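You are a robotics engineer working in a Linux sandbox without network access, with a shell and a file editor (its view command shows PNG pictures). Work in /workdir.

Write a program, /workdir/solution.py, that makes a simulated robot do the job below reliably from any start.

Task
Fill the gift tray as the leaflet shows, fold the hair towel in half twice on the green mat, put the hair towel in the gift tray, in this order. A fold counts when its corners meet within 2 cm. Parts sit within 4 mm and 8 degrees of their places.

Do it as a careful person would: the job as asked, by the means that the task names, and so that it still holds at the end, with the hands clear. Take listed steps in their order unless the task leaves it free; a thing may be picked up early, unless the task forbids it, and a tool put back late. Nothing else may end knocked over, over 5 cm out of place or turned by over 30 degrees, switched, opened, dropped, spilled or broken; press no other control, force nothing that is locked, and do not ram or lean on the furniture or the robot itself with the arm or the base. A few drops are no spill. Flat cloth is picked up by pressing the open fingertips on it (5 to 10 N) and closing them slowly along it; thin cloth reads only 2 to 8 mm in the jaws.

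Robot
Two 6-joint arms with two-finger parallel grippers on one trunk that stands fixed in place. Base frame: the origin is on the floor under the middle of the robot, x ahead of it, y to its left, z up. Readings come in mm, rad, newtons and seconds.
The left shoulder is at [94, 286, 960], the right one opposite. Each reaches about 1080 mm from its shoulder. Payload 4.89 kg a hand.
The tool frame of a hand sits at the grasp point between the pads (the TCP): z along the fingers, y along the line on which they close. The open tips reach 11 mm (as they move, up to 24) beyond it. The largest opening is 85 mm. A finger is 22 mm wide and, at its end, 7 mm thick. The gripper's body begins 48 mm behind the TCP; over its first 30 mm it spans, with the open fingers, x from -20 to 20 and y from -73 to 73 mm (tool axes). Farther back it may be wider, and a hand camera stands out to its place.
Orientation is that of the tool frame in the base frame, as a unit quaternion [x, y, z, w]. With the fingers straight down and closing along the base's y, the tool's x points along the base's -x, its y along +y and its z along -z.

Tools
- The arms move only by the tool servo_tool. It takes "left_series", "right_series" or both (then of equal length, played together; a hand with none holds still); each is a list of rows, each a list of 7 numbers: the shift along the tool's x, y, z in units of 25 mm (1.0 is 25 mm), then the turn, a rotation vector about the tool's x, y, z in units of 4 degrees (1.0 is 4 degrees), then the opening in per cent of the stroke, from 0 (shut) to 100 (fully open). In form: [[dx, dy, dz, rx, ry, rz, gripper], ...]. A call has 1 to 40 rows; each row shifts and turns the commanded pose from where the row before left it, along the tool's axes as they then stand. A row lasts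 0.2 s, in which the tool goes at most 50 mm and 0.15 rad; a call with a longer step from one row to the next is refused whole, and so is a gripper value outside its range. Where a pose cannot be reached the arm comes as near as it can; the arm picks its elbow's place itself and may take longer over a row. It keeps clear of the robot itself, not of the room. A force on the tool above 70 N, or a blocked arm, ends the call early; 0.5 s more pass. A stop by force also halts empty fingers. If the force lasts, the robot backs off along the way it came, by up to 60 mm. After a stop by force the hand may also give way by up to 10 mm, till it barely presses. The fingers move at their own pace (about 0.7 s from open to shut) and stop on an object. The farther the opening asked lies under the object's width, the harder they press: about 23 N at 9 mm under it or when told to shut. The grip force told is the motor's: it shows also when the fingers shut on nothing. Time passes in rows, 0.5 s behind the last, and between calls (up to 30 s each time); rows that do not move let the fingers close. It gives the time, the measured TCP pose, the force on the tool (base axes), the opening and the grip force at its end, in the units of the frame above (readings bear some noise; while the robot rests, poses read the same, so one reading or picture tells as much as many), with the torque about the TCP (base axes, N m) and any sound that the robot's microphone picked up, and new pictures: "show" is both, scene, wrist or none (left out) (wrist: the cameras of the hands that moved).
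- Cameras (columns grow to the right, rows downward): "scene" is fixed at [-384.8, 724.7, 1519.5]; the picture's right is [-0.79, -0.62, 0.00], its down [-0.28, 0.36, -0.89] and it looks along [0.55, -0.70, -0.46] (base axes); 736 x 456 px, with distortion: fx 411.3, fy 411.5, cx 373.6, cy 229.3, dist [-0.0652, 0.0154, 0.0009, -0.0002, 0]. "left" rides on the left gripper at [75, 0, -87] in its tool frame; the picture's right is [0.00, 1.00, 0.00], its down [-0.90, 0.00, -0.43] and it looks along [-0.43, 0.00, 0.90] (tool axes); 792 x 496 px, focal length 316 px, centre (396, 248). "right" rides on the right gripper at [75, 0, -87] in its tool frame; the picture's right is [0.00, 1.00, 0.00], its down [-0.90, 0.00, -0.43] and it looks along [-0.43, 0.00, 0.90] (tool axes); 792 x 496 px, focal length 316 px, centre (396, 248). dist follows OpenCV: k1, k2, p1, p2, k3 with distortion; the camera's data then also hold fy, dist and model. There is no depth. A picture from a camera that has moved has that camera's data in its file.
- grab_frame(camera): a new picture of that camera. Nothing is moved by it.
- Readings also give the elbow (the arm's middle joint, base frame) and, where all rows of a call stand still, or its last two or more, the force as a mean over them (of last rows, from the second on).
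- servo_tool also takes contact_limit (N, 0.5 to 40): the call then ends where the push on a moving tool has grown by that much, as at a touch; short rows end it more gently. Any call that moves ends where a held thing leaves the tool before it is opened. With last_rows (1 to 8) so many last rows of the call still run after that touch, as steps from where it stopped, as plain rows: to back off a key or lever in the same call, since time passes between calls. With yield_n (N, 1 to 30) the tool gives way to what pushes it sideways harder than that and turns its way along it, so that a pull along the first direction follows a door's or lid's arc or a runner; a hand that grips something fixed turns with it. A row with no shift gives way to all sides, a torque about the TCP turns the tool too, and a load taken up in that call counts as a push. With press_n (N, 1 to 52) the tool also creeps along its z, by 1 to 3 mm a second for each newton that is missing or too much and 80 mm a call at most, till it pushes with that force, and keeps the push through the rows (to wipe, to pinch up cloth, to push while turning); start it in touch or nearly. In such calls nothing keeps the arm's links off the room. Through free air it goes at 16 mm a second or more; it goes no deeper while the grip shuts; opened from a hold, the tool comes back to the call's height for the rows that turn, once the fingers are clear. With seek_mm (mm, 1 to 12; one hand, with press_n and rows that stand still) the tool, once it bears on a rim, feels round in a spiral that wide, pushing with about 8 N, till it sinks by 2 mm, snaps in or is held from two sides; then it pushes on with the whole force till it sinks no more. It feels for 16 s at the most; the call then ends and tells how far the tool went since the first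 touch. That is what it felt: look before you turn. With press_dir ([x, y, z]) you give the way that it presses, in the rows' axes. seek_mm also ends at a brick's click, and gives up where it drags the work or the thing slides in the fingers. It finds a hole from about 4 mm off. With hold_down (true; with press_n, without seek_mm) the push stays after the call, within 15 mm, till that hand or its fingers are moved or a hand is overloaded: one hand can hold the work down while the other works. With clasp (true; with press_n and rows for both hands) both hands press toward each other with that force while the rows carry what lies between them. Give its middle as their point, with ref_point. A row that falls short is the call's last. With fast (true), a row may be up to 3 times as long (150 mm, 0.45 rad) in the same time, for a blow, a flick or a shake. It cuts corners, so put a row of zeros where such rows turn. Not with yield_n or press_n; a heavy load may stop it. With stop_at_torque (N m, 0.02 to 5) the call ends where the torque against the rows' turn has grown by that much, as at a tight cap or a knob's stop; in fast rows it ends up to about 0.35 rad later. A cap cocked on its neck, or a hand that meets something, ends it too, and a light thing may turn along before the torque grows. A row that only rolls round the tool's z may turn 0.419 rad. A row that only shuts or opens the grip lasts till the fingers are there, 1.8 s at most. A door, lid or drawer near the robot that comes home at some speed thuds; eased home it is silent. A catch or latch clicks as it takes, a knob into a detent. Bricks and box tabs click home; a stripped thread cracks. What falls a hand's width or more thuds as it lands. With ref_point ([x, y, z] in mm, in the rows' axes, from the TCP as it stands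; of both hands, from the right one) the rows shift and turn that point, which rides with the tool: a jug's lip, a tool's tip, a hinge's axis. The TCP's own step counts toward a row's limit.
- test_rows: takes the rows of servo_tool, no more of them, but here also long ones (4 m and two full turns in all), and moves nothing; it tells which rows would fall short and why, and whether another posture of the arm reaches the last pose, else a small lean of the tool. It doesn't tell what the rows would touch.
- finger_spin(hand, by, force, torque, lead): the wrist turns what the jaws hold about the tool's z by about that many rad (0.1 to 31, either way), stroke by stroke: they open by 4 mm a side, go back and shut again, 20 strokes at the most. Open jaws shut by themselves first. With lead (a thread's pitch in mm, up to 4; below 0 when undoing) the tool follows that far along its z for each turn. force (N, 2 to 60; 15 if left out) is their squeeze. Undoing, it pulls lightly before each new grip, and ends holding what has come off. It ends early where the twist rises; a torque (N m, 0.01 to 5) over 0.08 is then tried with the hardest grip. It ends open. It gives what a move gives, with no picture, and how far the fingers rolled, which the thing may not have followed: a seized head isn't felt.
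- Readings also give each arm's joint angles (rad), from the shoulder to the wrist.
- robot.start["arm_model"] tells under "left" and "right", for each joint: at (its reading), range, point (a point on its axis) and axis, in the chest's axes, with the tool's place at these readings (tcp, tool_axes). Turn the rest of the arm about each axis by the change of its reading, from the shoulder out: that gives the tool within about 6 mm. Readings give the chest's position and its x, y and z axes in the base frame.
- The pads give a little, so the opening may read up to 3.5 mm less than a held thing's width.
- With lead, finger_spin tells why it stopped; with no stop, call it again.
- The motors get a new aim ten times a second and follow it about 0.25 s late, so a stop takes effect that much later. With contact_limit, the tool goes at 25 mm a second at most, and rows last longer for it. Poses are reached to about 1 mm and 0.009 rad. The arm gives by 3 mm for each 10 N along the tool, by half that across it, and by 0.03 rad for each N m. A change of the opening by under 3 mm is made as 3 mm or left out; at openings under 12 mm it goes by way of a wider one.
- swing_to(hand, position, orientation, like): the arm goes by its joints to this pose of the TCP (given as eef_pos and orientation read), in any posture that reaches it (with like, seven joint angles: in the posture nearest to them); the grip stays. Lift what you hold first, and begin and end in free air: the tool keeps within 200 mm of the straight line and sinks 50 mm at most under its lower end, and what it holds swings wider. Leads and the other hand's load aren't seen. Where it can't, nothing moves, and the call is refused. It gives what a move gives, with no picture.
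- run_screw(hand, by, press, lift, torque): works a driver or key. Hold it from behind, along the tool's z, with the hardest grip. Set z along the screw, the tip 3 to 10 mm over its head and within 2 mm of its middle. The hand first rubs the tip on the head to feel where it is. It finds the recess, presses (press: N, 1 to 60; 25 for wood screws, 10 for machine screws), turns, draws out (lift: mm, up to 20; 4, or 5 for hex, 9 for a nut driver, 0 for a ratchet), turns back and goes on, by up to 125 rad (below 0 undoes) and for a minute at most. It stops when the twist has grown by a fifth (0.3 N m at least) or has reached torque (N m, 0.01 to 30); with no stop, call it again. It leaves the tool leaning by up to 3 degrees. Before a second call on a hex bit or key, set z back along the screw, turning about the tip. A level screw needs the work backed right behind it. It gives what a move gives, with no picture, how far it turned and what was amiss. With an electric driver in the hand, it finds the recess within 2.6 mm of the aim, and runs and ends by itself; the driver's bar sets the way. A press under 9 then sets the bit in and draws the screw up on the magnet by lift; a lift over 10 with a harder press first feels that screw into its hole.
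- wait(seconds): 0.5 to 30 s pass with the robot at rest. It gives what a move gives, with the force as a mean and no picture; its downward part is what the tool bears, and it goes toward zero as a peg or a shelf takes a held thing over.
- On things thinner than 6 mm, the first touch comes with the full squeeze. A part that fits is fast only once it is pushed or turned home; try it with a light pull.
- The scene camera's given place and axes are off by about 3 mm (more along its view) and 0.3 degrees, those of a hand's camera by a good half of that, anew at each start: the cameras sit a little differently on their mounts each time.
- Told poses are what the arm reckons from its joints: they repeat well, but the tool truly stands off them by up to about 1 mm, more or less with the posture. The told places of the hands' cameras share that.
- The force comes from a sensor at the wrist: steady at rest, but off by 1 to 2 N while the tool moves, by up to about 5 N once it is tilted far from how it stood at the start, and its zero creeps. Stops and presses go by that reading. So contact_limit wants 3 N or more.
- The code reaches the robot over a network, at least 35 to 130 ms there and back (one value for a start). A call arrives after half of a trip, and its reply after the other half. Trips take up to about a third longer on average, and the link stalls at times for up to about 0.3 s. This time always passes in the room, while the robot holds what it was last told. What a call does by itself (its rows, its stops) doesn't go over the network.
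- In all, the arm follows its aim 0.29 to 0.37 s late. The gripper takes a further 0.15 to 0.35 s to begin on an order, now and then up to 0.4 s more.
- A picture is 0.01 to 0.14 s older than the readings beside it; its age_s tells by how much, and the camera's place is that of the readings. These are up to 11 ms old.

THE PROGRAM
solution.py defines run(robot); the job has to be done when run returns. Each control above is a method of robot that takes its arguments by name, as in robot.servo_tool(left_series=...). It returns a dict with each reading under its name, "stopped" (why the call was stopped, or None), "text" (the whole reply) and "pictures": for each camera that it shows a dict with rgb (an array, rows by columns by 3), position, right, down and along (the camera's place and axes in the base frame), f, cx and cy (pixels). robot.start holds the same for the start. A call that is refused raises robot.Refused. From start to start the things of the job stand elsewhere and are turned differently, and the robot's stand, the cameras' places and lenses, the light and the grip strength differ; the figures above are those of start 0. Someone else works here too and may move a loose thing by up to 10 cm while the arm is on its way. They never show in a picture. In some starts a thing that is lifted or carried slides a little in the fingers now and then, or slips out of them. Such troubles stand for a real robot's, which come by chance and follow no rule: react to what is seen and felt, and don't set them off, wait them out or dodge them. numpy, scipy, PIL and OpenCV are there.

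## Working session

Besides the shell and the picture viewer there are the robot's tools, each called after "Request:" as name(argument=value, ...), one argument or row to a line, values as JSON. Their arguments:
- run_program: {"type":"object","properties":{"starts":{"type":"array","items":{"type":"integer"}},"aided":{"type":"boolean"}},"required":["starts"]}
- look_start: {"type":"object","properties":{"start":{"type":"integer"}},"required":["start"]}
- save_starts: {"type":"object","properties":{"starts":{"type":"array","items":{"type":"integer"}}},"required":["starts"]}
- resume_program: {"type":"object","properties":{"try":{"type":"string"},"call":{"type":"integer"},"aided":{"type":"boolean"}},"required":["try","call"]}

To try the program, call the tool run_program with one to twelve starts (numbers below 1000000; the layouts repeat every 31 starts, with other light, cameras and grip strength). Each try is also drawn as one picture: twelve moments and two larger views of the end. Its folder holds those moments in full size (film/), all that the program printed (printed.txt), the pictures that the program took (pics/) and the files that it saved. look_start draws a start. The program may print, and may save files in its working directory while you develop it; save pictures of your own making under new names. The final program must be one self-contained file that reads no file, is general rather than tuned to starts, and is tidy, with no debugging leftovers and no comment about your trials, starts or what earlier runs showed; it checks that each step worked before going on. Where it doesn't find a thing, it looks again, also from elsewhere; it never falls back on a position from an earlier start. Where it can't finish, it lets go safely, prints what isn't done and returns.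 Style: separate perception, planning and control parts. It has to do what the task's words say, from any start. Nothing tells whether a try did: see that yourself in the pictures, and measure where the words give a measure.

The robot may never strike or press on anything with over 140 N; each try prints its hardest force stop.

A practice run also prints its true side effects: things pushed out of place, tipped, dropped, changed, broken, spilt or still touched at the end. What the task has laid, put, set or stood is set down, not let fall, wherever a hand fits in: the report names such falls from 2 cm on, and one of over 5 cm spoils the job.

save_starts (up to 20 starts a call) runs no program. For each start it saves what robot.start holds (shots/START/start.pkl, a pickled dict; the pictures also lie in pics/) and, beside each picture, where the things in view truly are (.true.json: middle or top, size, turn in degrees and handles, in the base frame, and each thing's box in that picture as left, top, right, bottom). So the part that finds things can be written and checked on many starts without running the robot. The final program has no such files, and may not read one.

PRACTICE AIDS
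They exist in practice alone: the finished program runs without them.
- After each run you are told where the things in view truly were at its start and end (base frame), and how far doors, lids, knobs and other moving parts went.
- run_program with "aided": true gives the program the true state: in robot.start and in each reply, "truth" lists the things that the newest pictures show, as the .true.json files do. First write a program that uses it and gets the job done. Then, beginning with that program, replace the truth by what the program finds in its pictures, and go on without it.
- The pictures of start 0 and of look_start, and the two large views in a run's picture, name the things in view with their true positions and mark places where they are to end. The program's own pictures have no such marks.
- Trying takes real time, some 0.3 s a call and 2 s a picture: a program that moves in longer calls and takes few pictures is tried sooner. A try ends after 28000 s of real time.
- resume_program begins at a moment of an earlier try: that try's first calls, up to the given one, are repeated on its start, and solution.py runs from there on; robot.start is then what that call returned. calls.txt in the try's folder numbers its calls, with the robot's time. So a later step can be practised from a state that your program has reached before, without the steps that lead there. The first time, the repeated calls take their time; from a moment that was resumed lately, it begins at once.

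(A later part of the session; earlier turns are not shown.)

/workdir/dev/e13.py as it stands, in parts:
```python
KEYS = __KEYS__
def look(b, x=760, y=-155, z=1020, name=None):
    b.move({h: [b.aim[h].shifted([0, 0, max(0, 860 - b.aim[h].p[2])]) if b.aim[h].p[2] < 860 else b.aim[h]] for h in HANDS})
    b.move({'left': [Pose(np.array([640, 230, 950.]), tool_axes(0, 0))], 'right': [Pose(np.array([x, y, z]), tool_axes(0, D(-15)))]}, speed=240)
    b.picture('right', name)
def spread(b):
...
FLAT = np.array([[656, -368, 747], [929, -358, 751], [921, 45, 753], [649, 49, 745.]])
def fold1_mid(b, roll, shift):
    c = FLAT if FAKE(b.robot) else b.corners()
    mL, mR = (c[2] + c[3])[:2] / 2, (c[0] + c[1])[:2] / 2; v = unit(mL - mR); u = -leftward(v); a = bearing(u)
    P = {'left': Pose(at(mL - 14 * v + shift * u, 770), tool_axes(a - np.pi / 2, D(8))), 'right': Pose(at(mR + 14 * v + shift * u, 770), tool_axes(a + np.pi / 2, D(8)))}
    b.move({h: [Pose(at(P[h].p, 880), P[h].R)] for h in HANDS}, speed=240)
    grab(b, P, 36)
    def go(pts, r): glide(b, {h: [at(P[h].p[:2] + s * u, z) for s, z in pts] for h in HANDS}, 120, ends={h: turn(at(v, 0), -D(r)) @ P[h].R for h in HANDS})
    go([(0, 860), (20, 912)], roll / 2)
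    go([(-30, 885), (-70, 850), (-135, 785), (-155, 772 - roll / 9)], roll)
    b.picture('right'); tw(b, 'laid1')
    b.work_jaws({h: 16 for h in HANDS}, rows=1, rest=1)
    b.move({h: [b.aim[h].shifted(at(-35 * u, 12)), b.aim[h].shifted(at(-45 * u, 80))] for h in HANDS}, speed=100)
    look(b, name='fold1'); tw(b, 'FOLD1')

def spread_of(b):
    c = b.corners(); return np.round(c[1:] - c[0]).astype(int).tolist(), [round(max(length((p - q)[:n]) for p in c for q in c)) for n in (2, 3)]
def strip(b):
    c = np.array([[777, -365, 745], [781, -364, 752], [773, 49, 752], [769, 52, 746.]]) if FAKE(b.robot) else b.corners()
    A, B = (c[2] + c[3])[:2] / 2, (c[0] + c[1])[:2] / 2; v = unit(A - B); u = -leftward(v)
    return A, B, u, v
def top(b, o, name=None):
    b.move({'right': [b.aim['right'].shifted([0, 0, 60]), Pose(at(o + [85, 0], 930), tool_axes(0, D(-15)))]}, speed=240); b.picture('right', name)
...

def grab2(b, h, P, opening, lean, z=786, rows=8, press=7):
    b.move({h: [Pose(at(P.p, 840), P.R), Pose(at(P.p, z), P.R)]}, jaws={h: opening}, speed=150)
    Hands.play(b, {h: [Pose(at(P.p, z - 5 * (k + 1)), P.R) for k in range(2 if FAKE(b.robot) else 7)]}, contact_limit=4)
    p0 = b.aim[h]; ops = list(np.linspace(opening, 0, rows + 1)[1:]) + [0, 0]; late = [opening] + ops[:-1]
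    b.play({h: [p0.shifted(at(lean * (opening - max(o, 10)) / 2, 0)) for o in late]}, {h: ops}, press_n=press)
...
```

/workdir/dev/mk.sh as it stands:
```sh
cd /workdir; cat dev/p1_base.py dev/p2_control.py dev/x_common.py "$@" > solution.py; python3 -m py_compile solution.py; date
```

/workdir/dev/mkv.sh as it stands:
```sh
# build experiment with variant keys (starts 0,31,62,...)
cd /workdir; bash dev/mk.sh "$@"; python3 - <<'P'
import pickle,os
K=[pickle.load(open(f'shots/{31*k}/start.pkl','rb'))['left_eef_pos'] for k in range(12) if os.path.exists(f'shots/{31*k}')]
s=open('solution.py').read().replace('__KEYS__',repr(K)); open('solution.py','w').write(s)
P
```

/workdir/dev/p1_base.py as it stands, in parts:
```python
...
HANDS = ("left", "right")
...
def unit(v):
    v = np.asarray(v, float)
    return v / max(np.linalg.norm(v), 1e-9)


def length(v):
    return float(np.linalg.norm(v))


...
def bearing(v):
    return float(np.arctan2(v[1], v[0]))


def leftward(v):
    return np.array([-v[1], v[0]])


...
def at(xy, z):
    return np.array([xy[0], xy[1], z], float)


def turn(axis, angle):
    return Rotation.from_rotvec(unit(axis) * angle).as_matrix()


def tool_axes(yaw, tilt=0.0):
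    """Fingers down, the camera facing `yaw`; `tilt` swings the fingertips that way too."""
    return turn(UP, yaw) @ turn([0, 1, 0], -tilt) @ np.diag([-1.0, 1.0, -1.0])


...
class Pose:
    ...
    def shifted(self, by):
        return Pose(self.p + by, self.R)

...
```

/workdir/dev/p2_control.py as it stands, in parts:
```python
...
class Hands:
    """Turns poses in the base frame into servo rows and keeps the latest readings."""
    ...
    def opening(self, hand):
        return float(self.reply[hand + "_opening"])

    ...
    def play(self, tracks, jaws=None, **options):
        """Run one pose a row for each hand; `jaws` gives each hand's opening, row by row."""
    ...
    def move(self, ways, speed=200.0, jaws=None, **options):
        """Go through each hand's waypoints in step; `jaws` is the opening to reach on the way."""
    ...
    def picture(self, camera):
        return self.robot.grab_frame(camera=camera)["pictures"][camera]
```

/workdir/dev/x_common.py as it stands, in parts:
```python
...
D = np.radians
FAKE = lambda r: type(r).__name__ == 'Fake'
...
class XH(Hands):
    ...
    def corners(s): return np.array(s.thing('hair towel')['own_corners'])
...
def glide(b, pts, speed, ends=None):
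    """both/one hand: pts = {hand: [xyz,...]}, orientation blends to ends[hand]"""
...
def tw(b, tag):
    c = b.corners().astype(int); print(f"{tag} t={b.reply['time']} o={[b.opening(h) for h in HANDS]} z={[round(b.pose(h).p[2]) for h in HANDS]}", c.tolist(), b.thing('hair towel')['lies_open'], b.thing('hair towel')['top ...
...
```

```bash
cd /workdir
python3 - <<'P'
s=open('dev/e13.py').read()
a=s.index('def fold1_mid'); e=s.index('def spread_of')
s=s[:a]+s[e:]
s=s[:s.index('def grab2')]
s=s.replace("[[777, -365, 745], [781, -364, 752], [773, 49, 752], [769, 52, 746.]]","[[657, -365, 745], [657, -364, 752], [650, 49, 752], [650, 52, 746.]]")
s+='''
def grab2(b, P, opening, lean, z=786, rows=8, press=7):
    b.move({h: [Pose(at(p.p, 840), p.R), Pose(at(p.p, z), p.R)] for h, p in P.items()}, jaws={h: opening for h in P}, speed=150)
    for h, p in P.items(): Hands.play(b, {h: [Pose(at(p.p, z - 5 * (k + 1)), p.R) for k in range(2 if FAKE(b.robot) else 7)]}, contact_limit=4)
    ops = list(np.linspace(opening, 0, rows + 1)[1:]) + [0, 0]; late = [opening] + ops[:-1]
    b.play({h: [b.aim[h].shifted(at(lean * (opening - max(o, 10)) / 2, 0)) for o in late] for h in P}, {h: ops for h in P}, press_n=press)
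def arcs(b, T, lift, R1, n=12):
    s = np.linspace(0, 1, n + 1)[1:]
    glide(b, {h: [at(b.aim[h].p[:2] + (t[:2] - b.aim[h].p[:2]) * (1 - np.cos(np.pi * k)) / 2, b.aim[h].p[2] + (t[2] - b.aim[h].p[2]) * k + lift * np.sin(np.pi * k)) for k in s] for h, t in T.items()}, 130, ends=R1)
def let_go(b, hs, w, opening):
    b.play({h: [b.aim[h].shifted([0, 0, z]) for z in (0, 3, 6, 6)] for h in hs}, {h: [20] + [opening] * 3 for h in hs})
    b.move({h: [b.aim[h].shifted(at(40 * w, 8)), b.aim[h].shifted(at(40 * w, 60))] for h in hs}, speed=100)
def fold1_over(b, opening, inset, short, sigma):
    c = FLAT if FAKE(b.robot) else b.corners()
    v = unit((c[3] - c[0])[:2]); u = -leftward(v); a = bearing(u); d = opening / 2 + 6
    P = {'left': Pose(at(c[2][:2] - inset * v - d * u, 770), tool_axes(a - np.pi / 2, D(20))), 'right': Pose(at(c[1][:2] + inset * v - d * u, 770), tool_axes(a + np.pi / 2, D(10)))}
    b.move({h: [Pose(at(P[h].p, 880), P[h].R)] for h in HANDS}, speed=240)
    grab2(b, P, opening, -u, z=780); tw(b, 'pinch1')
    mid = (c[0] + c[3])[:2] / 2 + short * u - sigma * v; half = length((P['left'].p - P['right'].p)[:2]) / 2 + 2
    arcs(b, {'left': at(mid + half * v, 772), 'right': at(mid - half * v, 772)}, 85, {h: turn(at(v, 0), -D(45)) @ P[h].R for h in HANDS})
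    b.picture('right'); let_go(b, HANDS, -u, 24)
    look(b, x=800, name='fold1'); tw(b, 'FOLD1')
def over_cross(b, opening, margin, side, roll, short, zl=784):
    A, B, u, v = strip(b); d = opening / 2 + margin; w = -v
    P = Pose(at(A + d * w + side * u, 770), tool_axes(bearing(u)))
    b.move({'left': [Pose(np.array([640, 480, 1000.]), tool_axes(0, 0))], 'right': [Pose(at(P.p, 900), P.R)]}, speed=240)
    grab2(b, {'right': P}, opening, w); _, B, _, _ = strip(b)
    arcs(b, {'right': at(B - short * w + side * u, zl)}, 130, {'right': turn(at(u, 0), D(roll)) @ P.R})
    let_go(b, ['right'], w, 30)
    top(b, B + 100 * v + 65 * u); print('FOLD2', spread_of(b))
    b.move({'right': [Pose(np.array([640, -480, 1000.]), tool_axes(0, 0))]}, speed=240)
    return u, v
def drag(b, u, v, beta, depth, roll=45, opening=42, end=35, z=812, side=65):
    c = b.corners()[:, :2].mean(0) if not FAKE(b.robot) else np.array([660, -360.])
    e = c + side * u + 207 * v; s, k = np.sin(D(roll)), np.cos(D(roll))
    R = turn(at(u, 0), -D(roll)) @ tool_axes(bearing(u)); low = at(beta * k * v, -s)
    z0 = 742 + (opening / 2 + 7) * s + 21 * k; tip = opening / 2 * k - 21 * s
    b.move({'left': [Pose(at(e + 50 * v, 900), R), Pose(at(e + (20 - tip) * v, z0 + 8), R)]}, jaws={'left': opening}, speed=240)
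    Hands.play(b, {'left': [Pose(at(e + (20 - tip) * v, z0 + 8 - 4 * k), R) for k in range(1, 5)]}, contact_limit=3)
    b.move({'left': [b.aim['left'].shifted(at(-(20 + depth) * v, 1))]}, speed=60); b.picture('left'); print(' at spine', spread_of(b))
    p0 = b.aim['left']; ops = list(np.linspace(opening, 0, 7)[1:]) + [0] * 3; late = [opening] + ops[:-1]
    b.play({'left': [p0.shifted(low * (opening - max(o, 12)) / 2 + [0, 0, (opening - max(o, 12)) / 12]) for o in late]}, {'left': ops})
    b.picture('left'); print(' shut', b.opening('left'), spread_of(b))
    q = b.aim['left'].p[:2]; bay = np.array([864, 235.]) - (65 - side) * u
    glide(b, {'left': [at(q + 10 * v, 790), at([bay[0] + 10, -40], 790), at([bay[0], 50], z)]}, 100); print(' before wall', b.opening('left'), spread_of(b))
    glide(b, {'left': [at(bay + 100 * v, z)]}, 100); print(' over', spread_of(b))
    glide(b, {'left': [at(bay + 88 * v, 783)]}, 60, ends={'left': turn(at(u, 0), -D(end)) @ tool_axes(bearing(u))}); print(' down', spread_of(b))
    p0 = b.aim['left']; b.play({'left': [p0.shifted([0, 0, z]) for z in (0, 2, 4, 4)]}, {'left': [20, 24, 24, 24]})
    b.move({'left': [b.aim['left'].shifted(at(15 * v, 26)), b.aim['left'].shifted(at(25 * v, 90)), Pose(np.array([890, 235, 930.]), tool_axes(0, D(-8)))]}, speed=100); b.picture('left'); tw(b, 'BAY'); print('   spread', spread_of(b))
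def run(robot):
    b = XH(robot); k = int(np.argmin([length(np.array(robot.start['left_eef_pos']) - q) for q in KEYS])); print('variant', k)
    spread(b)
    fold1_over(b, *[(36, 20, 34, 12), (36, 20, 34, 16), (40, 20, 36, 12), (36, 28, 34, 8), (32, 16, 32, 12), (36, 20, 34, 20)][k])
    drag(b, *over_cross(b, 48, 6, 32, 45, 44), *[(-1, 0), (0, 8), (-1, 8), (0, 4, 55, 38), (-1, 4, 55, 38), (-2, -6)][k])
'''
open('dev/e14.py','w').write(s)
P
bash dev/mkv.sh dev/e14.py; for k in 0 31 62 93 124 155; do python3 dev/fake.py $k 2>&1 | tail -1; done
```

```text
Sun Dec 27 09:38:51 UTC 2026
   spread ([[126, -92, 3], [72, 114, -1], [-115, 113, -1]], [316, 316])
   spread ([[126, -92, 3], [72, 114, -1], [-115, 113, -1]], [316, 316])
   spread ([[126, -92, 3], [72, 114, -1], [-115, 113, -1]], [316, 316])
   spread ([[126, -92, 3], [72, 114, -1], [-115, 113, -1]], [316, 316])
   spread ([[126, -92, 3], [72, 114, -1], [-115, 113, -1]], [316, 316])
   spread ([[126, -92, 3], [72, 114, -1], [-115, 113, -1]], [316, 316])
```

Request:
run_program(
  starts=[0,31,62,93,124,155],
  aided=true,
)

```text
start 0: the program crashed; ended at 76 s after 31 calls; force stops 0; side effects: none; picture: runs/027_start0/film.png
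truly, at the start (base frame, mm): mini shampoo middle [654.0, 365.0, 782.0], turned 115.0 degrees; mini conditioner middle [629.0, 277.0, 782.0], turned 74.0 degrees; mini shower gel middle [655.0, 218.0, 782.0], turned -85.0 degrees; wrapped soap middle [635.0, 143.0, 760.0], turned 158.0 degrees; hair towel middle [795.0, -185.0, 762.0], its own corners [[793.0, -189.0, 746.0], [919.0, -281.0, 749.0], [865.0, -75.0, 745.0], [678.0, -76.0, 745.0]], 38% lying open; green mat top [775.0, -155.0, 742.0], turned -90.0 degrees; gift tray top [864.0, 235.0, 745.0], turned 180.0 degrees; gift tray middle [830.0, 235.0, 757.0], turned 180.0 degrees
truly, at the end (base frame, mm): mini shampoo middle [654.0, 365.0, 782.0], turned 115.0 degrees; mini conditioner middle [629.0, 277.0, 782.0], turned 74.0 degrees; mini shower gel middle [655.0, 218.0, 782.0], turned -85.0 degrees; wrapped soap middle [635.0, 143.0, 760.0], turned 158.0 degrees; hair towel middle [801.0, -244.0, 751.0], its own corners [[665.0, -368.0, 747.0], [940.0, -343.0, 749.0], [894.0, -309.0, 765.0], [825.0, -173.0, 756.0]], 51% lying open; green mat top [775.0, -155.0, 742.0], turned -90.0 degrees; gift tray top [864.0, 235.0, 745.0], turned 180.0 degrees; red mailer left inner wall middle [733.0, -561.0, 741.0], turned to -0.0 degrees (shut 90.0, open 0.0); red mailer left back ear middle [809.0, -628.0, 741.0], turned to 0.0 degrees (shut 90.0, open 0.0); red mailer left outer wall middle [733.0, -620.0, 741.0], turned to -0.0 degrees (shut 90.0, open 0.0); red mailer left lid wing middle [888.0, -639.0, 741.0], turned to 0.0 degrees (shut 90.0, open 0.0); red mailer left front ear middle [656.0, -628.0, 741.0], turned to -0.0 degrees (shut 90.0, open 0.0); gift tray middle [830.0, 235.0, 757.0], turned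 180.0 degrees; red mailer back wall middle [811.0, -735.0, 741.0], turned to -0.0 degrees (shut 90.0, open 0.0); red mailer lid middle [887.0, -735.0, 741.0], turned to -0.0 degrees (shut 90.0, open 0.0); red mailer middle [733.0, -735.0, 741.0], turned -90.0 degrees
truly, parts that move: red mailer left inner wall turns from 90 (shut) to 0 (open) degrees: -0 at the start, -0 to -0 on the way, -0 at the end; red mailer left wall top turns from 90 (shut) to 0 (open) degrees: -0 at the start, -0 to -0 on the way, -0 at the end; red mailer left lid wing turns from 90 (shut) to 0 (open) degrees: 0 at the start, 0 to 0 on the way, 0 at the end; red mailer left back ear turns from 90 (shut) to 0 (open) degrees: 0 at the start, 0 to 0 on the way, 0 at the end; red mailer left outer wall turns from 90 (shut) to 0 (open) degrees: -0 at the start, -0 to -0 on the way, -0 at the end; red mailer left front ear turns from 90 (shut) to 0 (open) degrees: -0 at the start, -0 to -0 on the way, -0 at the end; red mailer lid turns from 90 (shut) to 0 (open) degrees: -0 at the start, -0 to -0 on the way, -0 at the end; red mailer back wall turns from 90 (shut) to 0 (open) degrees: -0 at the start, -0 to -0 on the way, -0 at the end
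variant 0
flat t=34.0 o=[30.4, 30.0] z=[951, 1018] [[661, -369, 747], [932, -356, 753], [917, 48, 753], [647, 48, 745]] 0.99 753.0
pinch1 t=49.2 o=[4.0, 0.0] z=[772, 770] [[664, -371, 747], [916, -355, 749], [885, 45, 751], [647, 47, 745]] 0.95 763.0
  STOP stopped in row 5 (right hand): the held thing left the tool; the commanded pose is now the measured one
FOLD1 t=59.0 o=[24.0, 24.0] z=[950, 1020] [[665, -371, 747], [941, -343, 749], [916, 56, 747], [646, 47, 745]] 0.99 752.0
Traceback (most recent call last):
  File "solution.py", line 366, in run
    drag(b, *over_cross(b, 48, 6, 32, 45, 44), *[(-1, 0), (0, 8), (-1, 8), (0, 4, 55, 38), (-1, 4, 55, 38), (-2, -6)][k])
             ~~~~~~~~~~^^^^^^^^^^^^^^^^^^^^^^
  File "solution.py", line 342, in over_cross
    top(b, B + 100 * v + 65 * u); print('FOLD2', spread_of(b))
    ~~~^^^^^^^^^^^^^^^^^^^^^^^^^
  File "solution.py", line 308, in top
    b.move({'right': [b.aim['right'].shifted([0, 0, 60]), Pose(at(o + [85, 0], 930), tool_axes(0, D(-15)))]}, speed=240); b.picture('right', name)
    ~~~~~~^^^^^^^^^^^^^^^^^^^^^^^^^^^^^^^^^^^^^^^^^^^^^^^^^^^^^^^^^^^^^^^^^^^^^^^^^^^^^^^^^^^^^^^^^^^^^^^^^^^^^^^^^^^^^^
  File "solution.py", line 189, in move
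    return self.play(tracks, jaws, **options)
           ~~~~~~~~~^^^^^^^^^^^^^^^^^^^^^^^^^
  File "solution.py", line 270, in checked_play
    if x is None: raise RuntimeError(f'{h} out of reach row {i} {tracks[h][i].p}')
                  ^^^^^^^^^^^^^^^^^^^^^^^^^^^^^^^^^^^^^^^^^^^^^^^^^^^^^^^^^^^^^^^^
RuntimeError: right out of reach row 5 [ 909.43164591 -284.69440798  923.33333333]

start 31: the program ran to its end; ended at 114 s after 46 calls; force stops 0; side effects: none; picture: runs/027_start31/film.png
truly, at the start (base frame, mm): mini shampoo middle [654.0, 365.0, 782.0], turned 115.0 degrees; mini conditioner middle [629.0, 277.0, 782.0], turned 74.0 degrees; mini shower gel middle [655.0, 218.0, 782.0], turned -85.0 degrees; wrapped soap middle [635.0, 143.0, 760.0], turned 158.0 degrees; hair towel middle [795.0, -185.0, 762.0], its own corners [[793.0, -189.0, 746.0], [919.0, -281.0, 749.0], [865.0, -75.0, 745.0], [678.0, -76.0, 745.0]], 38% lying open; green mat top [775.0, -155.0, 742.0], turned -90.0 degrees; gift tray top [864.0, 235.0, 745.0], turned 180.0 degrees; gift tray middle [830.0, 235.0, 757.0], turned 180.0 degrees
truly, at the end (base frame, mm): mini shampoo middle [654.0, 365.0, 782.0], turned 115.0 degrees; mini conditioner middle [629.0, 277.0, 782.0], turned 74.0 degrees; mini shower gel middle [655.0, 218.0, 782.0], turned -85.0 degrees; hair towel middle [719.0, -262.0, 757.0], its own corners [[655.0, -368.0, 748.0], [737.0, -370.0, 759.0], [732.0, -372.0, 765.0], [654.0, -276.0, 763.0]], 26% lying open; green mat top [775.0, -155.0, 742.0], turned -90.0 degrees; gift tray top [864.0, 235.0, 745.0], turned 180.0 degrees; gift tray middle [830.0, 235.0, 757.0], turned 180.0 degrees; red mailer left inner wall middle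 [733.0, -561.0, 741.0], turned to -0.0 degrees (shut 90.0, open 0.0); red mailer left wall top middle [733.0, -590.0, 741.0], turned to -0.0 degrees (shut 90.0, open 0.0); red mailer left front ear middle [656.0, -628.0, 741.0], turned to -0.0 degrees (shut 90.0, open 0.0); red mailer left outer wall middle [733.0, -620.0, 741.0], turned to -0.0 degrees (shut 90.0, open 0.0); red mailer left back ear middle [809.0, -628.0, 741.0], turned to 0.0 degrees (shut 90.0, open 0.0); gift leaflet middle [1113.0, -10.0, 873.0], turned -89.0 degrees; red mailer front wall middle [655.0, -735.0, 741.0], turned to 0.0 degrees (shut 90.0, open 0.0); red mailer middle [733.0, -735.0, 741.0], turned -90.0 degrees; red mailer left lid wing middle [888.0, -639.0, 741.0], turned to 0.0 degrees (shut 90.0, open 0.0)
truly, parts that move: red mailer left inner wall turns from 90 (shut) to 0 (open) degrees: -0 at the start, -0 to -0 on the way, -0 at the end; red mailer left wall top turns from 90 (shut) to 0 (open) degrees: -0 at the start, -0 to -0 on the way, -0 at the end; red mailer left lid wing turns from 90 (shut) to 0 (open) degrees: 0 at the start, 0 to 0 on the way, 0 at the end; red mailer left back ear turns from 90 (shut) to 0 (open) degrees: 0 at the start, 0 to 0 on the way, 0 at the end; red mailer left outer wall turns from 90 (shut) to 0 (open) degrees: -0 at the start, -0 to -0 on the way, -0 at the end; red mailer left front ear turns from 90 (shut) to 0 (open) degrees: -0 at the start, -0 to -0 on the way, -0 at the end; red mailer lid turns from 90 (shut) to 0 (open) degrees: -0 at the start, -0 to -0 on the way, -0 at the end; red mailer back wall turns from 90 (shut) to 0 (open) degrees: -0 at the start, -0 to -0 on the way, -0 at the end
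variant 1
flat t=30.0 o=[29.4, 30.4] z=[949, 1020] [[657, -371, 747], [932, -356, 745], [921, 45, 752], [648, 44, 745]] 0.99 752.0
pinch1 t=46.4 o=[4.7, 4.0] z=[772, 772] [[665, -373, 747], [909, -356, 745], [893, 41, 745], [655, 45, 745]] 0.95 759.0
FOLD1 t=60.6 o=[23.6, 23.6] z=[949, 1019] [[652, -371, 747], [732, -374, 767], [686, 24, 762], [612, 35, 745]] 0.5 771.0
FOLD2 ([[82, -2, 12], [77, -5, 18], [0, 89, 12]], [122, 122])
 at spine ([[82, -2, 12], [77, -5, 18], [0, 89, 12]], [122, 122])
 shut 0.0 ([[82, -2, 11], [77, -4, 17], [0, 93, 15]], [125, 126])
 before wall 0.0 ([[82, -2, 11], [77, -4, 17], [-1, 92, 15]], [125, 125])
 over ([[82, -2, 11], [77, -4, 17], [-1, 92, 15]], [125, 125])
 down ([[82, -2, 11], [77, -4, 17], [-1, 92, 15]], [125, 125])
BAY t=114.4 o=[23.9, 30.1] z=[931, 1000] [[655, -368, 748], [737, -370, 759], [732, -372, 765], [654, -276, 763]] 0.26 799.0
   spread ([[82, -2, 11], [77, -4, 17], [-1, 92, 15]], [125, 125])

start 62: the program ran to its end; ended at 115 s after 46 calls; force stops 0; side effects: none; picture: runs/027_start62/film.png
truly, at the start (base frame, mm): mini shampoo middle [654.0, 365.0, 782.0], turned 115.0 degrees; mini conditioner middle [629.0, 277.0, 782.0], turned 74.0 degrees; mini shower gel middle [655.0, 218.0, 782.0], turned -85.0 degrees; wrapped soap middle [635.0, 143.0, 760.0], turned 158.0 degrees; hair towel middle [795.0, -185.0, 762.0], its own corners [[793.0, -189.0, 746.0], [919.0, -281.0, 749.0], [865.0, -75.0, 745.0], [678.0, -76.0, 745.0]], 38% lying open; green mat top [775.0, -155.0, 742.0], turned -90.0 degrees; gift tray top [864.0, 235.0, 745.0], turned 180.0 degrees; gift tray middle [830.0, 235.0, 757.0], turned 180.0 degrees; red mailer left inner wall middle [733.0, -561.0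, 741.0], turned to -0.0 degrees (shut 90.0, open 0.0)
truly, at the end (base frame, mm): mini shampoo middle [654.0, 365.0, 782.0], turned 115.0 degrees; mini conditioner middle [629.0, 277.0, 782.0], turned 74.0 degrees; mini shower gel middle [655.0, 218.0, 782.0], turned -85.0 degrees; wrapped soap middle [635.0, 143.0, 760.0], turned 158.0 degrees; hair towel middle [866.0, 241.0, 757.0], its own corners [[800.0, 144.0, 748.0], [805.0, 133.0, 750.0], [788.0, 153.0, 759.0], [786.0, 156.0, 768.0]], 28% lying open; green mat top [775.0, -155.0, 742.0], turned -90.0 degrees; gift tray top [864.0, 235.0, 745.0], turned 180.0 degrees; gift tray middle [830.0, 235.0, 757.0], turned 180.0 degrees; red mailer left inner wall middle [733.0, -561.0, 741.0], turned to -0.0 degrees (shut 90.0, open 0.0); red mailer left wall top middle [733.0, -590.0, 741.0], turned to -0.0 degrees (shut 90.0, open 0.0); red mailer left front ear middle [656.0, -628.0, 741.0], turned to -0.0 degrees (shut 90.0, open 0.0); red mailer left outer wall middle [733.0, -620.0, 741.0], turned to -0.0 degrees (shut 90.0, open 0.0); red mailer left back ear middle [809.0, -628.0, 741.0], turned to 0.0 degrees (shut 90.0, open 0.0); gift leaflet middle [1113.0, -10.0, 873.0], turned -89.0 degrees; red mailer front wall middle [655.0, -735.0, 741.0], turned to 0.0 degrees (shut 90.0, open 0.0); red mailer middle [733.0, -735.0, 741.0], turned -90.0 degrees
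truly, parts that move: red mailer left inner wall turns from 90 (shut) to 0 (open) degrees: -0 at the start, -0 to -0 on the way, -0 at the end; red mailer left wall top turns from 90 (shut) to 0 (open) degrees: -0 at the start, -0 to -0 on the way, -0 at the end; red mailer left lid wing turns from 90 (shut) to 0 (open) degrees: 0 at the start, 0 to 0 on the way, 0 at the end; red mailer left back ear turns from 90 (shut) to 0 (open) degrees: 0 at the start, 0 to 0 on the way, 0 at the end; red mailer left outer wall turns from 90 (shut) to 0 (open) degrees: -0 at the start, -0 to -0 on the way, -0 at the end; red mailer left front ear turns from 90 (shut) to 0 (open) degrees: -0 at the start, -0 to -0 on the way, -0 at the end; red mailer lid turns from 90 (shut) to 0 (open) degrees: -0 at the start, -0 to -0 on the way, -0 at the end; red mailer front wall turns from 90 (shut) to 0 (open) degrees: 0 at the start, 0 to 0 on the way, 0 at the end
variant 2
flat t=33.7 o=[29.7, 30.0] z=[950, 1020] [[655, -379, 747], [931, -359, 750], [915, 41, 754], [648, 37, 745]] 1.0 754.0
pinch1 t=51.0 o=[6.5, 5.7] z=[772, 771] [[662, -381, 747], [911, -356, 745], [891, 34, 752], [650, 36, 745]] 0.93 759.0
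FOLD1 t=64.1 o=[23.5, 25.1] z=[949, 1022] [[609, -375, 745], [609, -384, 749], [645, 12, 755], [651, 27, 745]] 0.52 764.0
FOLD2 ([[0, -9, 4], [-5, -2, 13], [-4, 0, 21]], [10, 21])
 at spine ([[0, -9, 4], [-5, -2, 13], [-4, 0, 21]], [10, 21])
 shut 8.9 ([[1, -10, 4], [-4, -2, 13], [-3, -1, 21]], [10, 21])
 before wall 8.9 ([[1, -9, 4], [-5, 0, 13], [-5, 3, 21]], [13, 22])
 over ([[4, -11, 2], [-12, 9, 11], [-14, 12, 20]], [29, 34])
 down ([[5, -11, 2], [-12, 9, 11], [-14, 13, 20]], [31, 36])
BAY t=114.7 o=[23.5, 30.0] z=[931, 998] [[800, 144, 748], [805, 133, 750], [788, 153, 759], [786, 156, 768]] 0.28 776.0
   spread ([[5, -11, 2], [-12, 9, 11], [-14, 12, 20]], [30, 35])

start 93: the program crashed; ended at 82 s after 31 calls; force stops 0; side effects: none; picture: runs/027_start93/film.png
truly, at the start (base frame, mm): mini shampoo middle [654.0, 365.0, 782.0], turned 115.0 degrees; mini conditioner middle [629.0, 277.0, 782.0], turned 74.0 degrees; mini shower gel middle [655.0, 218.0, 782.0], turned -85.0 degrees; wrapped soap middle [635.0, 143.0, 760.0], turned 158.0 degrees; hair towel middle [795.0, -185.0, 762.0], its own corners [[793.0, -189.0, 746.0], [919.0, -281.0, 749.0], [865.0, -75.0, 745.0], [678.0, -76.0, 745.0]], 38% lying open; green mat top [775.0, -155.0, 742.0], turned -90.0 degrees; gift tray top [864.0, 235.0, 745.0], turned 180.0 degrees; gift tray middle [830.0, 235.0, 757.0], turned 180.0 degrees
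truly, at the end (base frame, mm): mini shampoo middle [654.0, 365.0, 782.0], turned 115.0 degrees; mini conditioner middle [629.0, 277.0, 782.0], turned 74.0 degrees; mini shower gel middle [655.0, 218.0, 782.0], turned -85.0 degrees; wrapped soap middle [635.0, 143.0, 760.0], turned 158.0 degrees; hair towel middle [761.0, -260.0, 757.0], its own corners [[741.0, -366.0, 745.0], [734.0, -355.0, 758.0], [742.0, -366.0, 765.0], [679.0, -331.0, 798.0]], 26% lying open; green mat top [775.0, -155.0, 742.0], turned -90.0 degrees; gift tray top [864.0, 235.0, 745.0], turned 180.0 degrees; red mailer left inner wall middle [733.0, -561.0, 741.0], turned to -0.0 degrees (shut 90.0, open 0.0); red mailer left lid wing middle [888.0, -639.0, 741.0], turned to 0.0 degrees (shut 90.0, open 0.0); gift tray middle [830.0, 235.0, 757.0], turned 180.0 degrees; red mailer front wall middle [655.0, -735.0, 741.0], turned to 0.0 degrees (shut 90.0, open 0.0)
truly, parts that move: red mailer left inner wall turns from 90 (shut) to 0 (open) degrees: -0 at the start, -0 to -0 on the way, -0 at the end; red mailer left wall top turns from 90 (shut) to 0 (open) degrees: -0 at the start, -0 to -0 on the way, -0 at the end; red mailer left lid wing turns from 90 (shut) to 0 (open) degrees: 0 at the start, 0 to 0 on the way, 0 at the end; red mailer left back ear turns from 90 (shut) to 0 (open) degrees: 0 at the start, 0 to 0 on the way, 0 at the end; red mailer left outer wall turns from 90 (shut) to 0 (open) degrees: -0 at the start, -0 to -0 on the way, -0 at the end; red mailer left front ear turns from 90 (shut) to 0 (open) degrees: -0 at the start, -0 to -0 on the way, -0 at the end; red mailer lid turns from 90 (shut) to 0 (open) degrees: -0 at the start, -0 to -0 on the way, -0 at the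 end; red mailer back wall turns from 90 (shut) to 0 (open) degrees: -0 at the start, -0 to -0 on the way, -0 at the end
variant 3
flat t=36.0 o=[30.0, 30.0] z=[950, 1020] [[729, -365, 745], [931, -357, 745], [923, 45, 746], [682, 47, 747]] 0.87 771.0
pinch1 t=52.8 o=[3.6, 3.6] z=[772, 769] [[742, -370, 745], [907, -359, 745], [905, 33, 748], [686, 42, 747]] 0.8 771.0
FOLD1 t=64.7 o=[24.4, 23.5] z=[950, 1021] [[739, -371, 745], [732, -360, 758], [695, 34, 762], [686, 39, 745]] 0.48 767.0
Traceback (most recent call last):
  File "solution.py", line 366, in run
    drag(b, *over_cross(b, 48, 6, 32, 45, 44), *[(-1, 0), (0, 8), (-1, 8), (0, 4, 55, 38), (-1, 4, 55, 38), (-2, -6)][k])
             ~~~~~~~~~~^^^^^^^^^^^^^^^^^^^^^^
  File "solution.py", line 342, in over_cross
    top(b, B + 100 * v + 65 * u); print('FOLD2', spread_of(b))
    ~~~^^^^^^^^^^^^^^^^^^^^^^^^^
  File "solution.py", line 308, in top
    b.move({'right': [b.aim['right'].shifted([0, 0, 60]), Pose(at(o + [85, 0], 930), tool_axes(0, D(-15)))]}, speed=240); b.picture('right', name)
    ~~~~~~^^^^^^^^^^^^^^^^^^^^^^^^^^^^^^^^^^^^^^^^^^^^^^^^^^^^^^^^^^^^^^^^^^^^^^^^^^^^^^^^^^^^^^^^^^^^^^^^^^^^^^^^^^^^^^
  File "solution.py", line 189, in move
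    return self.play(tracks, jaws, **options)
           ~~~~~~~~~^^^^^^^^^^^^^^^^^^^^^^^^^
  File "solution.py", line 270, in checked_play
    if x is None: raise RuntimeError(f'{h} out of reach row {i} {tracks[h][i].p}')
                  ^^^^^^^^^^^^^^^^^^^^^^^^^^^^^^^^^^^^^^^^^^^^^^^^^^^^^^^^^^^^^^^^
RuntimeError: right out of reach row 7 [ 875.97199423 -255.88974799  930.        ]

start 124: the program ran to its end; ended at 117 s after 46 calls; force stops 0; side effects: none; picture: runs/027_start124/film.png
truly, at the start (base frame, mm): mini shampoo middle [654.0, 365.0, 782.0], turned 115.0 degrees; mini conditioner middle [629.0, 277.0, 782.0], turned 74.0 degrees; mini shower gel middle [655.0, 218.0, 782.0], turned -85.0 degrees; wrapped soap middle [635.0, 143.0, 760.0], turned 158.0 degrees; hair towel middle [795.0, -185.0, 762.0], its own corners [[793.0, -189.0, 746.0], [919.0, -281.0, 749.0], [865.0, -75.0, 745.0], [678.0, -76.0, 745.0]], 38% lying open; green mat top [775.0, -155.0, 742.0], turned -90.0 degrees; gift tray top [864.0, 235.0, 745.0], turned 180.0 degrees; gift tray middle [830.0, 235.0, 757.0], turned 180.0 degrees
truly, at the end (base frame, mm): mini shampoo middle [654.0, 365.0, 782.0], turned 115.0 degrees; mini conditioner middle [629.0, 277.0, 782.0], turned 74.0 degrees; mini shower gel middle [680.0, 243.0, 782.0], turned -85.0 degrees; wrapped soap middle [635.0, 143.0, 760.0], turned 158.0 degrees; hair towel middle [696.0, -265.0, 754.0], its own corners [[631.0, -363.0, 746.0], [631.0, -369.0, 751.0], [620.0, -355.0, 757.0], [629.0, -352.0, 766.0]], 27% lying open; green mat top [775.0, -155.0, 742.0], turned -90.0 degrees; gift tray top [873.0, 235.0, 745.0], turned 179.0 degrees; gift tray middle [839.0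, 236.0, 757.0], turned 179.0 degrees; red mailer left inner wall middle [733.0, -561.0, 741.0], turned to -0.0 degrees (shut 90.0, open 0.0); red mailer left wall top middle [733.0, -590.0, 741.0], turned to -0.0 degrees (shut 90.0, open 0.0); red mailer left front ear middle [656.0, -628.0, 741.0], turned to -0.0 degrees (shut 90.0, open 0.0); red mailer left outer wall middle [733.0, -620.0, 741.0], turned to -0.0 degrees (shut 90.0, open 0.0); red mailer left back ear middle [809.0, -628.0, 741.0], turned to 0.0 degrees (shut 90.0, open 0.0); gift leaflet middle [1113.0, -10.0, 873.0], turned -89.0 degrees; red mailer front wall middle [655.0, -735.0, 741.0], turned to 0.0 degrees (shut 90.0, open 0.0); red mailer middle [733.0, -735.0, 741.0], turned -90.0 degrees
truly, parts that move: red mailer left inner wall turns from 90 (shut) to 0 (open) degrees: -0 at the start, -0 to -0 on the way, -0 at the end; red mailer left wall top turns from 90 (shut) to 0 (open) degrees: -0 at the start, -0 to -0 on the way, -0 at the end; red mailer left lid wing turns from 90 (shut) to 0 (open) degrees: 0 at the start, 0 to 0 on the way, 0 at the end; red mailer left back ear turns from 90 (shut) to 0 (open) degrees: 0 at the start, 0 to 0 on the way, 0 at the end; red mailer left outer wall turns from 90 (shut) to 0 (open) degrees: -0 at the start, -0 to -0 on the way, -0 at the end; red mailer left front ear turns from 90 (shut) to 0 (open) degrees: -0 at the start, -0 to -0 on the way, -0 at the end; red mailer lid turns from 90 (shut) to 0 (open) degrees: -0 at the start, -0 to -0 on the way, -0 at the end; red mailer front wall turns from 90 (shut) to 0 (open) degrees: 0 at the start, 0 to 0 on the way, 0 at the end
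variant 4
flat t=34.1 o=[29.9, 29.7] z=[950, 1019] [[656, -370, 747], [932, -358, 746], [924, 45, 749], [651, 46, 745]] 0.99 749.0
pinch1 t=51.5 o=[3.3, 6.4] z=[771, 771] [[659, -370, 747], [915, -354, 744], [911, 36, 745], [658, 48, 745]] 0.97 754.0
FOLD1 t=65.6 o=[23.5, 24.0] z=[948, 1019] [[630, -363, 746], [630, -368, 753], [625, 29, 752], [635, 43, 745]] 0.51 765.0
FOLD2 ([[0, -6, 5], [-11, 8, 11], [-2, 11, 20]], [18, 23])
 at spine ([[0, -6, 5], [-11, 8, 11], [-2, 11, 20]], [18, 23])
 shut 0.0 ([[0, -6, 5], [-11, 8, 11], [-2, 11, 20]], [18, 23])
 before wall 0.0 ([[0, -6, 5], [-11, 8, 11], [-2, 11, 20]], [18, 23])
 over ([[0, -6, 5], [-11, 8, 11], [-2, 11, 20]], [18, 23])
 down ([[0, -6, 5], [-11, 8, 11], [-2, 11, 20]], [18, 23])
BAY t=116.8 o=[24.0, 30.4] z=[929, 999] [[631, -363, 746], [631, -369, 751], [620, -355, 757], [629, -352, 766]] 0.27 780.0
   spread ([[0, -6, 5], [-11, 8, 11], [-2, 11, 20]], [18, 23])

start 155: the program ran to its end; ended at 120 s after 46 calls; force stops 0; side effects: none; picture: runs/027_start155/film.png
truly, at the start (base frame, mm): mini shampoo middle [654.0, 365.0, 782.0], turned 115.0 degrees; mini conditioner middle [629.0, 277.0, 782.0], turned 74.0 degrees; mini shower gel middle [655.0, 218.0, 782.0], turned -85.0 degrees; wrapped soap middle [635.0, 143.0, 760.0], turned 158.0 degrees; hair towel middle [795.0, -185.0, 762.0], its own corners [[793.0, -189.0, 746.0], [919.0, -281.0, 749.0], [865.0, -75.0, 745.0], [678.0, -76.0, 745.0]], 38% lying open; green mat top [775.0, -155.0, 742.0], turned -90.0 degrees; gift tray top [864.0, 235.0, 745.0], turned 180.0 degrees; gift tray middle [830.0, 235.0, 757.0], turned 180.0 degrees
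truly, at the end (base frame, mm): wrapped soap middle [635.0, 143.0, 760.0], turned 158.0 degrees; hair towel middle [717.0, -264.0, 755.0], its own corners [[655.0, -367.0, 746.0], [679.0, -380.0, 749.0], [648.0, -361.0, 751.0], [654.0, -278.0, 766.0]], 27% lying open; green mat top [775.0, -155.0, 742.0], turned -90.0 degrees; gift tray top [864.0, 235.0, 745.0], turned 180.0 degrees; gift tray middle [830.0, 235.0, 757.0], turned 180.0 degrees; red mailer left inner wall middle [733.0, -561.0, 741.0], turned to -0.0 degrees (shut 90.0, open 0.0); red mailer left wall top middle [733.0, -590.0, 741.0], turned to -0.0 degrees (shut 90.0, open 0.0); red mailer left front ear middle [656.0, -628.0, 741.0], turned to -0.0 degrees (shut 90.0, open 0.0); red mailer left outer wall middle [733.0, -620.0, 741.0], turned to -0.0 degrees (shut 90.0, open 0.0); gift leaflet middle [1113.0, -10.0, 873.0], turned -89.0 degrees; red mailer left back ear middle [809.0, -628.0, 741.0], turned to 0.0 degrees (shut 90.0, open 0.0); red mailer front wall middle [655.0, -735.0, 741.0], turned to 0.0 degrees (shut 90.0, open 0.0); red mailer middle [733.0, -735.0, 741.0], turned -90.0 degrees; red mailer left lid wing middle [888.0, -639.0, 741.0], turned to 0.0 degrees (shut 90.0, open 0.0); red mailer back wall middle [811.0, -735.0, 741.0], turned to -0.0 degrees (shut 90.0, open 0.0); red mailer lid middle [887.0, -735.0, 741.0], turned to -0.0 degrees (shut 90.0, open 0.0)
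truly, parts that move: red mailer left inner wall turns from 90 (shut) to 0 (open) degrees: -0 at the start, -0 to -0 on the way, -0 at the end; red mailer left wall top turns from 90 (shut) to 0 (open) degrees: -0 at the start, -0 to -0 on the way, -0 at the end; red mailer left lid wing turns from 90 (shut) to 0 (open) degrees: 0 at the start, 0 to 0 on the way, 0 at the end; red mailer left back ear turns from 90 (shut) to 0 (open) degrees: 0 at the start, 0 to 0 on the way, 0 at the end; red mailer left outer wall turns from 90 (shut) to 0 (open) degrees: -0 at the start, -0 to -0 on the way, -0 at the end; red mailer left front ear turns from 90 (shut) to 0 (open) degrees: -0 at the start, -0 to -0 on the way, -0 at the end; red mailer lid turns from 90 (shut) to 0 (open) degrees: -0 at the start, -0 to -0 on the way, -0 at the end; red mailer front wall turns from 90 (shut) to 0 (open) degrees: 0 at the start, 0 to 0 on the way, 0 at the end
variant 5
flat t=36.3 o=[29.6, 30.0] z=[951, 1020] [[658, -369, 747], [933, -356, 745], [923, 45, 754], [652, 48, 745]] 0.99 754.0
pinch1 t=58.2 o=[4.8, 4.0] z=[772, 770] [[663, -370, 747], [912, -355, 745], [902, 39, 746], [657, 48, 745]] 0.95 759.0
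FOLD1 t=71.4 o=[24.4, 24.1] z=[949, 1018] [[654, -369, 746], [678, -383, 748], [610, 11, 750], [626, 41, 745]] 0.53 765.0
FOLD2 ([[24, -13, 3], [-7, 6, 5], [0, 89, 20]], [105, 106])
 at spine ([[24, -13, 3], [-7, 6, 5], [0, 89, 20]], [105, 106])
 shut 0.0 ([[24, -13, 3], [-7, 6, 5], [-1, 89, 20]], [105, 106])
 before wall 0.0 ([[24, -13, 3], [-7, 6, 5], [-1, 89, 20]], [105, 106])
 over ([[24, -13, 3], [-7, 6, 5], [-1, 89, 20]], [105, 106])
 down ([[24, -13, 3], [-7, 6, 5], [-1, 89, 20]], [105, 106])
BAY t=120.3 o=[24.1, 30.0] z=[929, 999] [[655, -367, 746], [679, -380, 749], [648, -361, 751], [654, -278, 766]] 0.27 796.0
   spread ([[24, -13, 3], [-7, 6, 5], [-1, 89, 20]], [105, 106])
```

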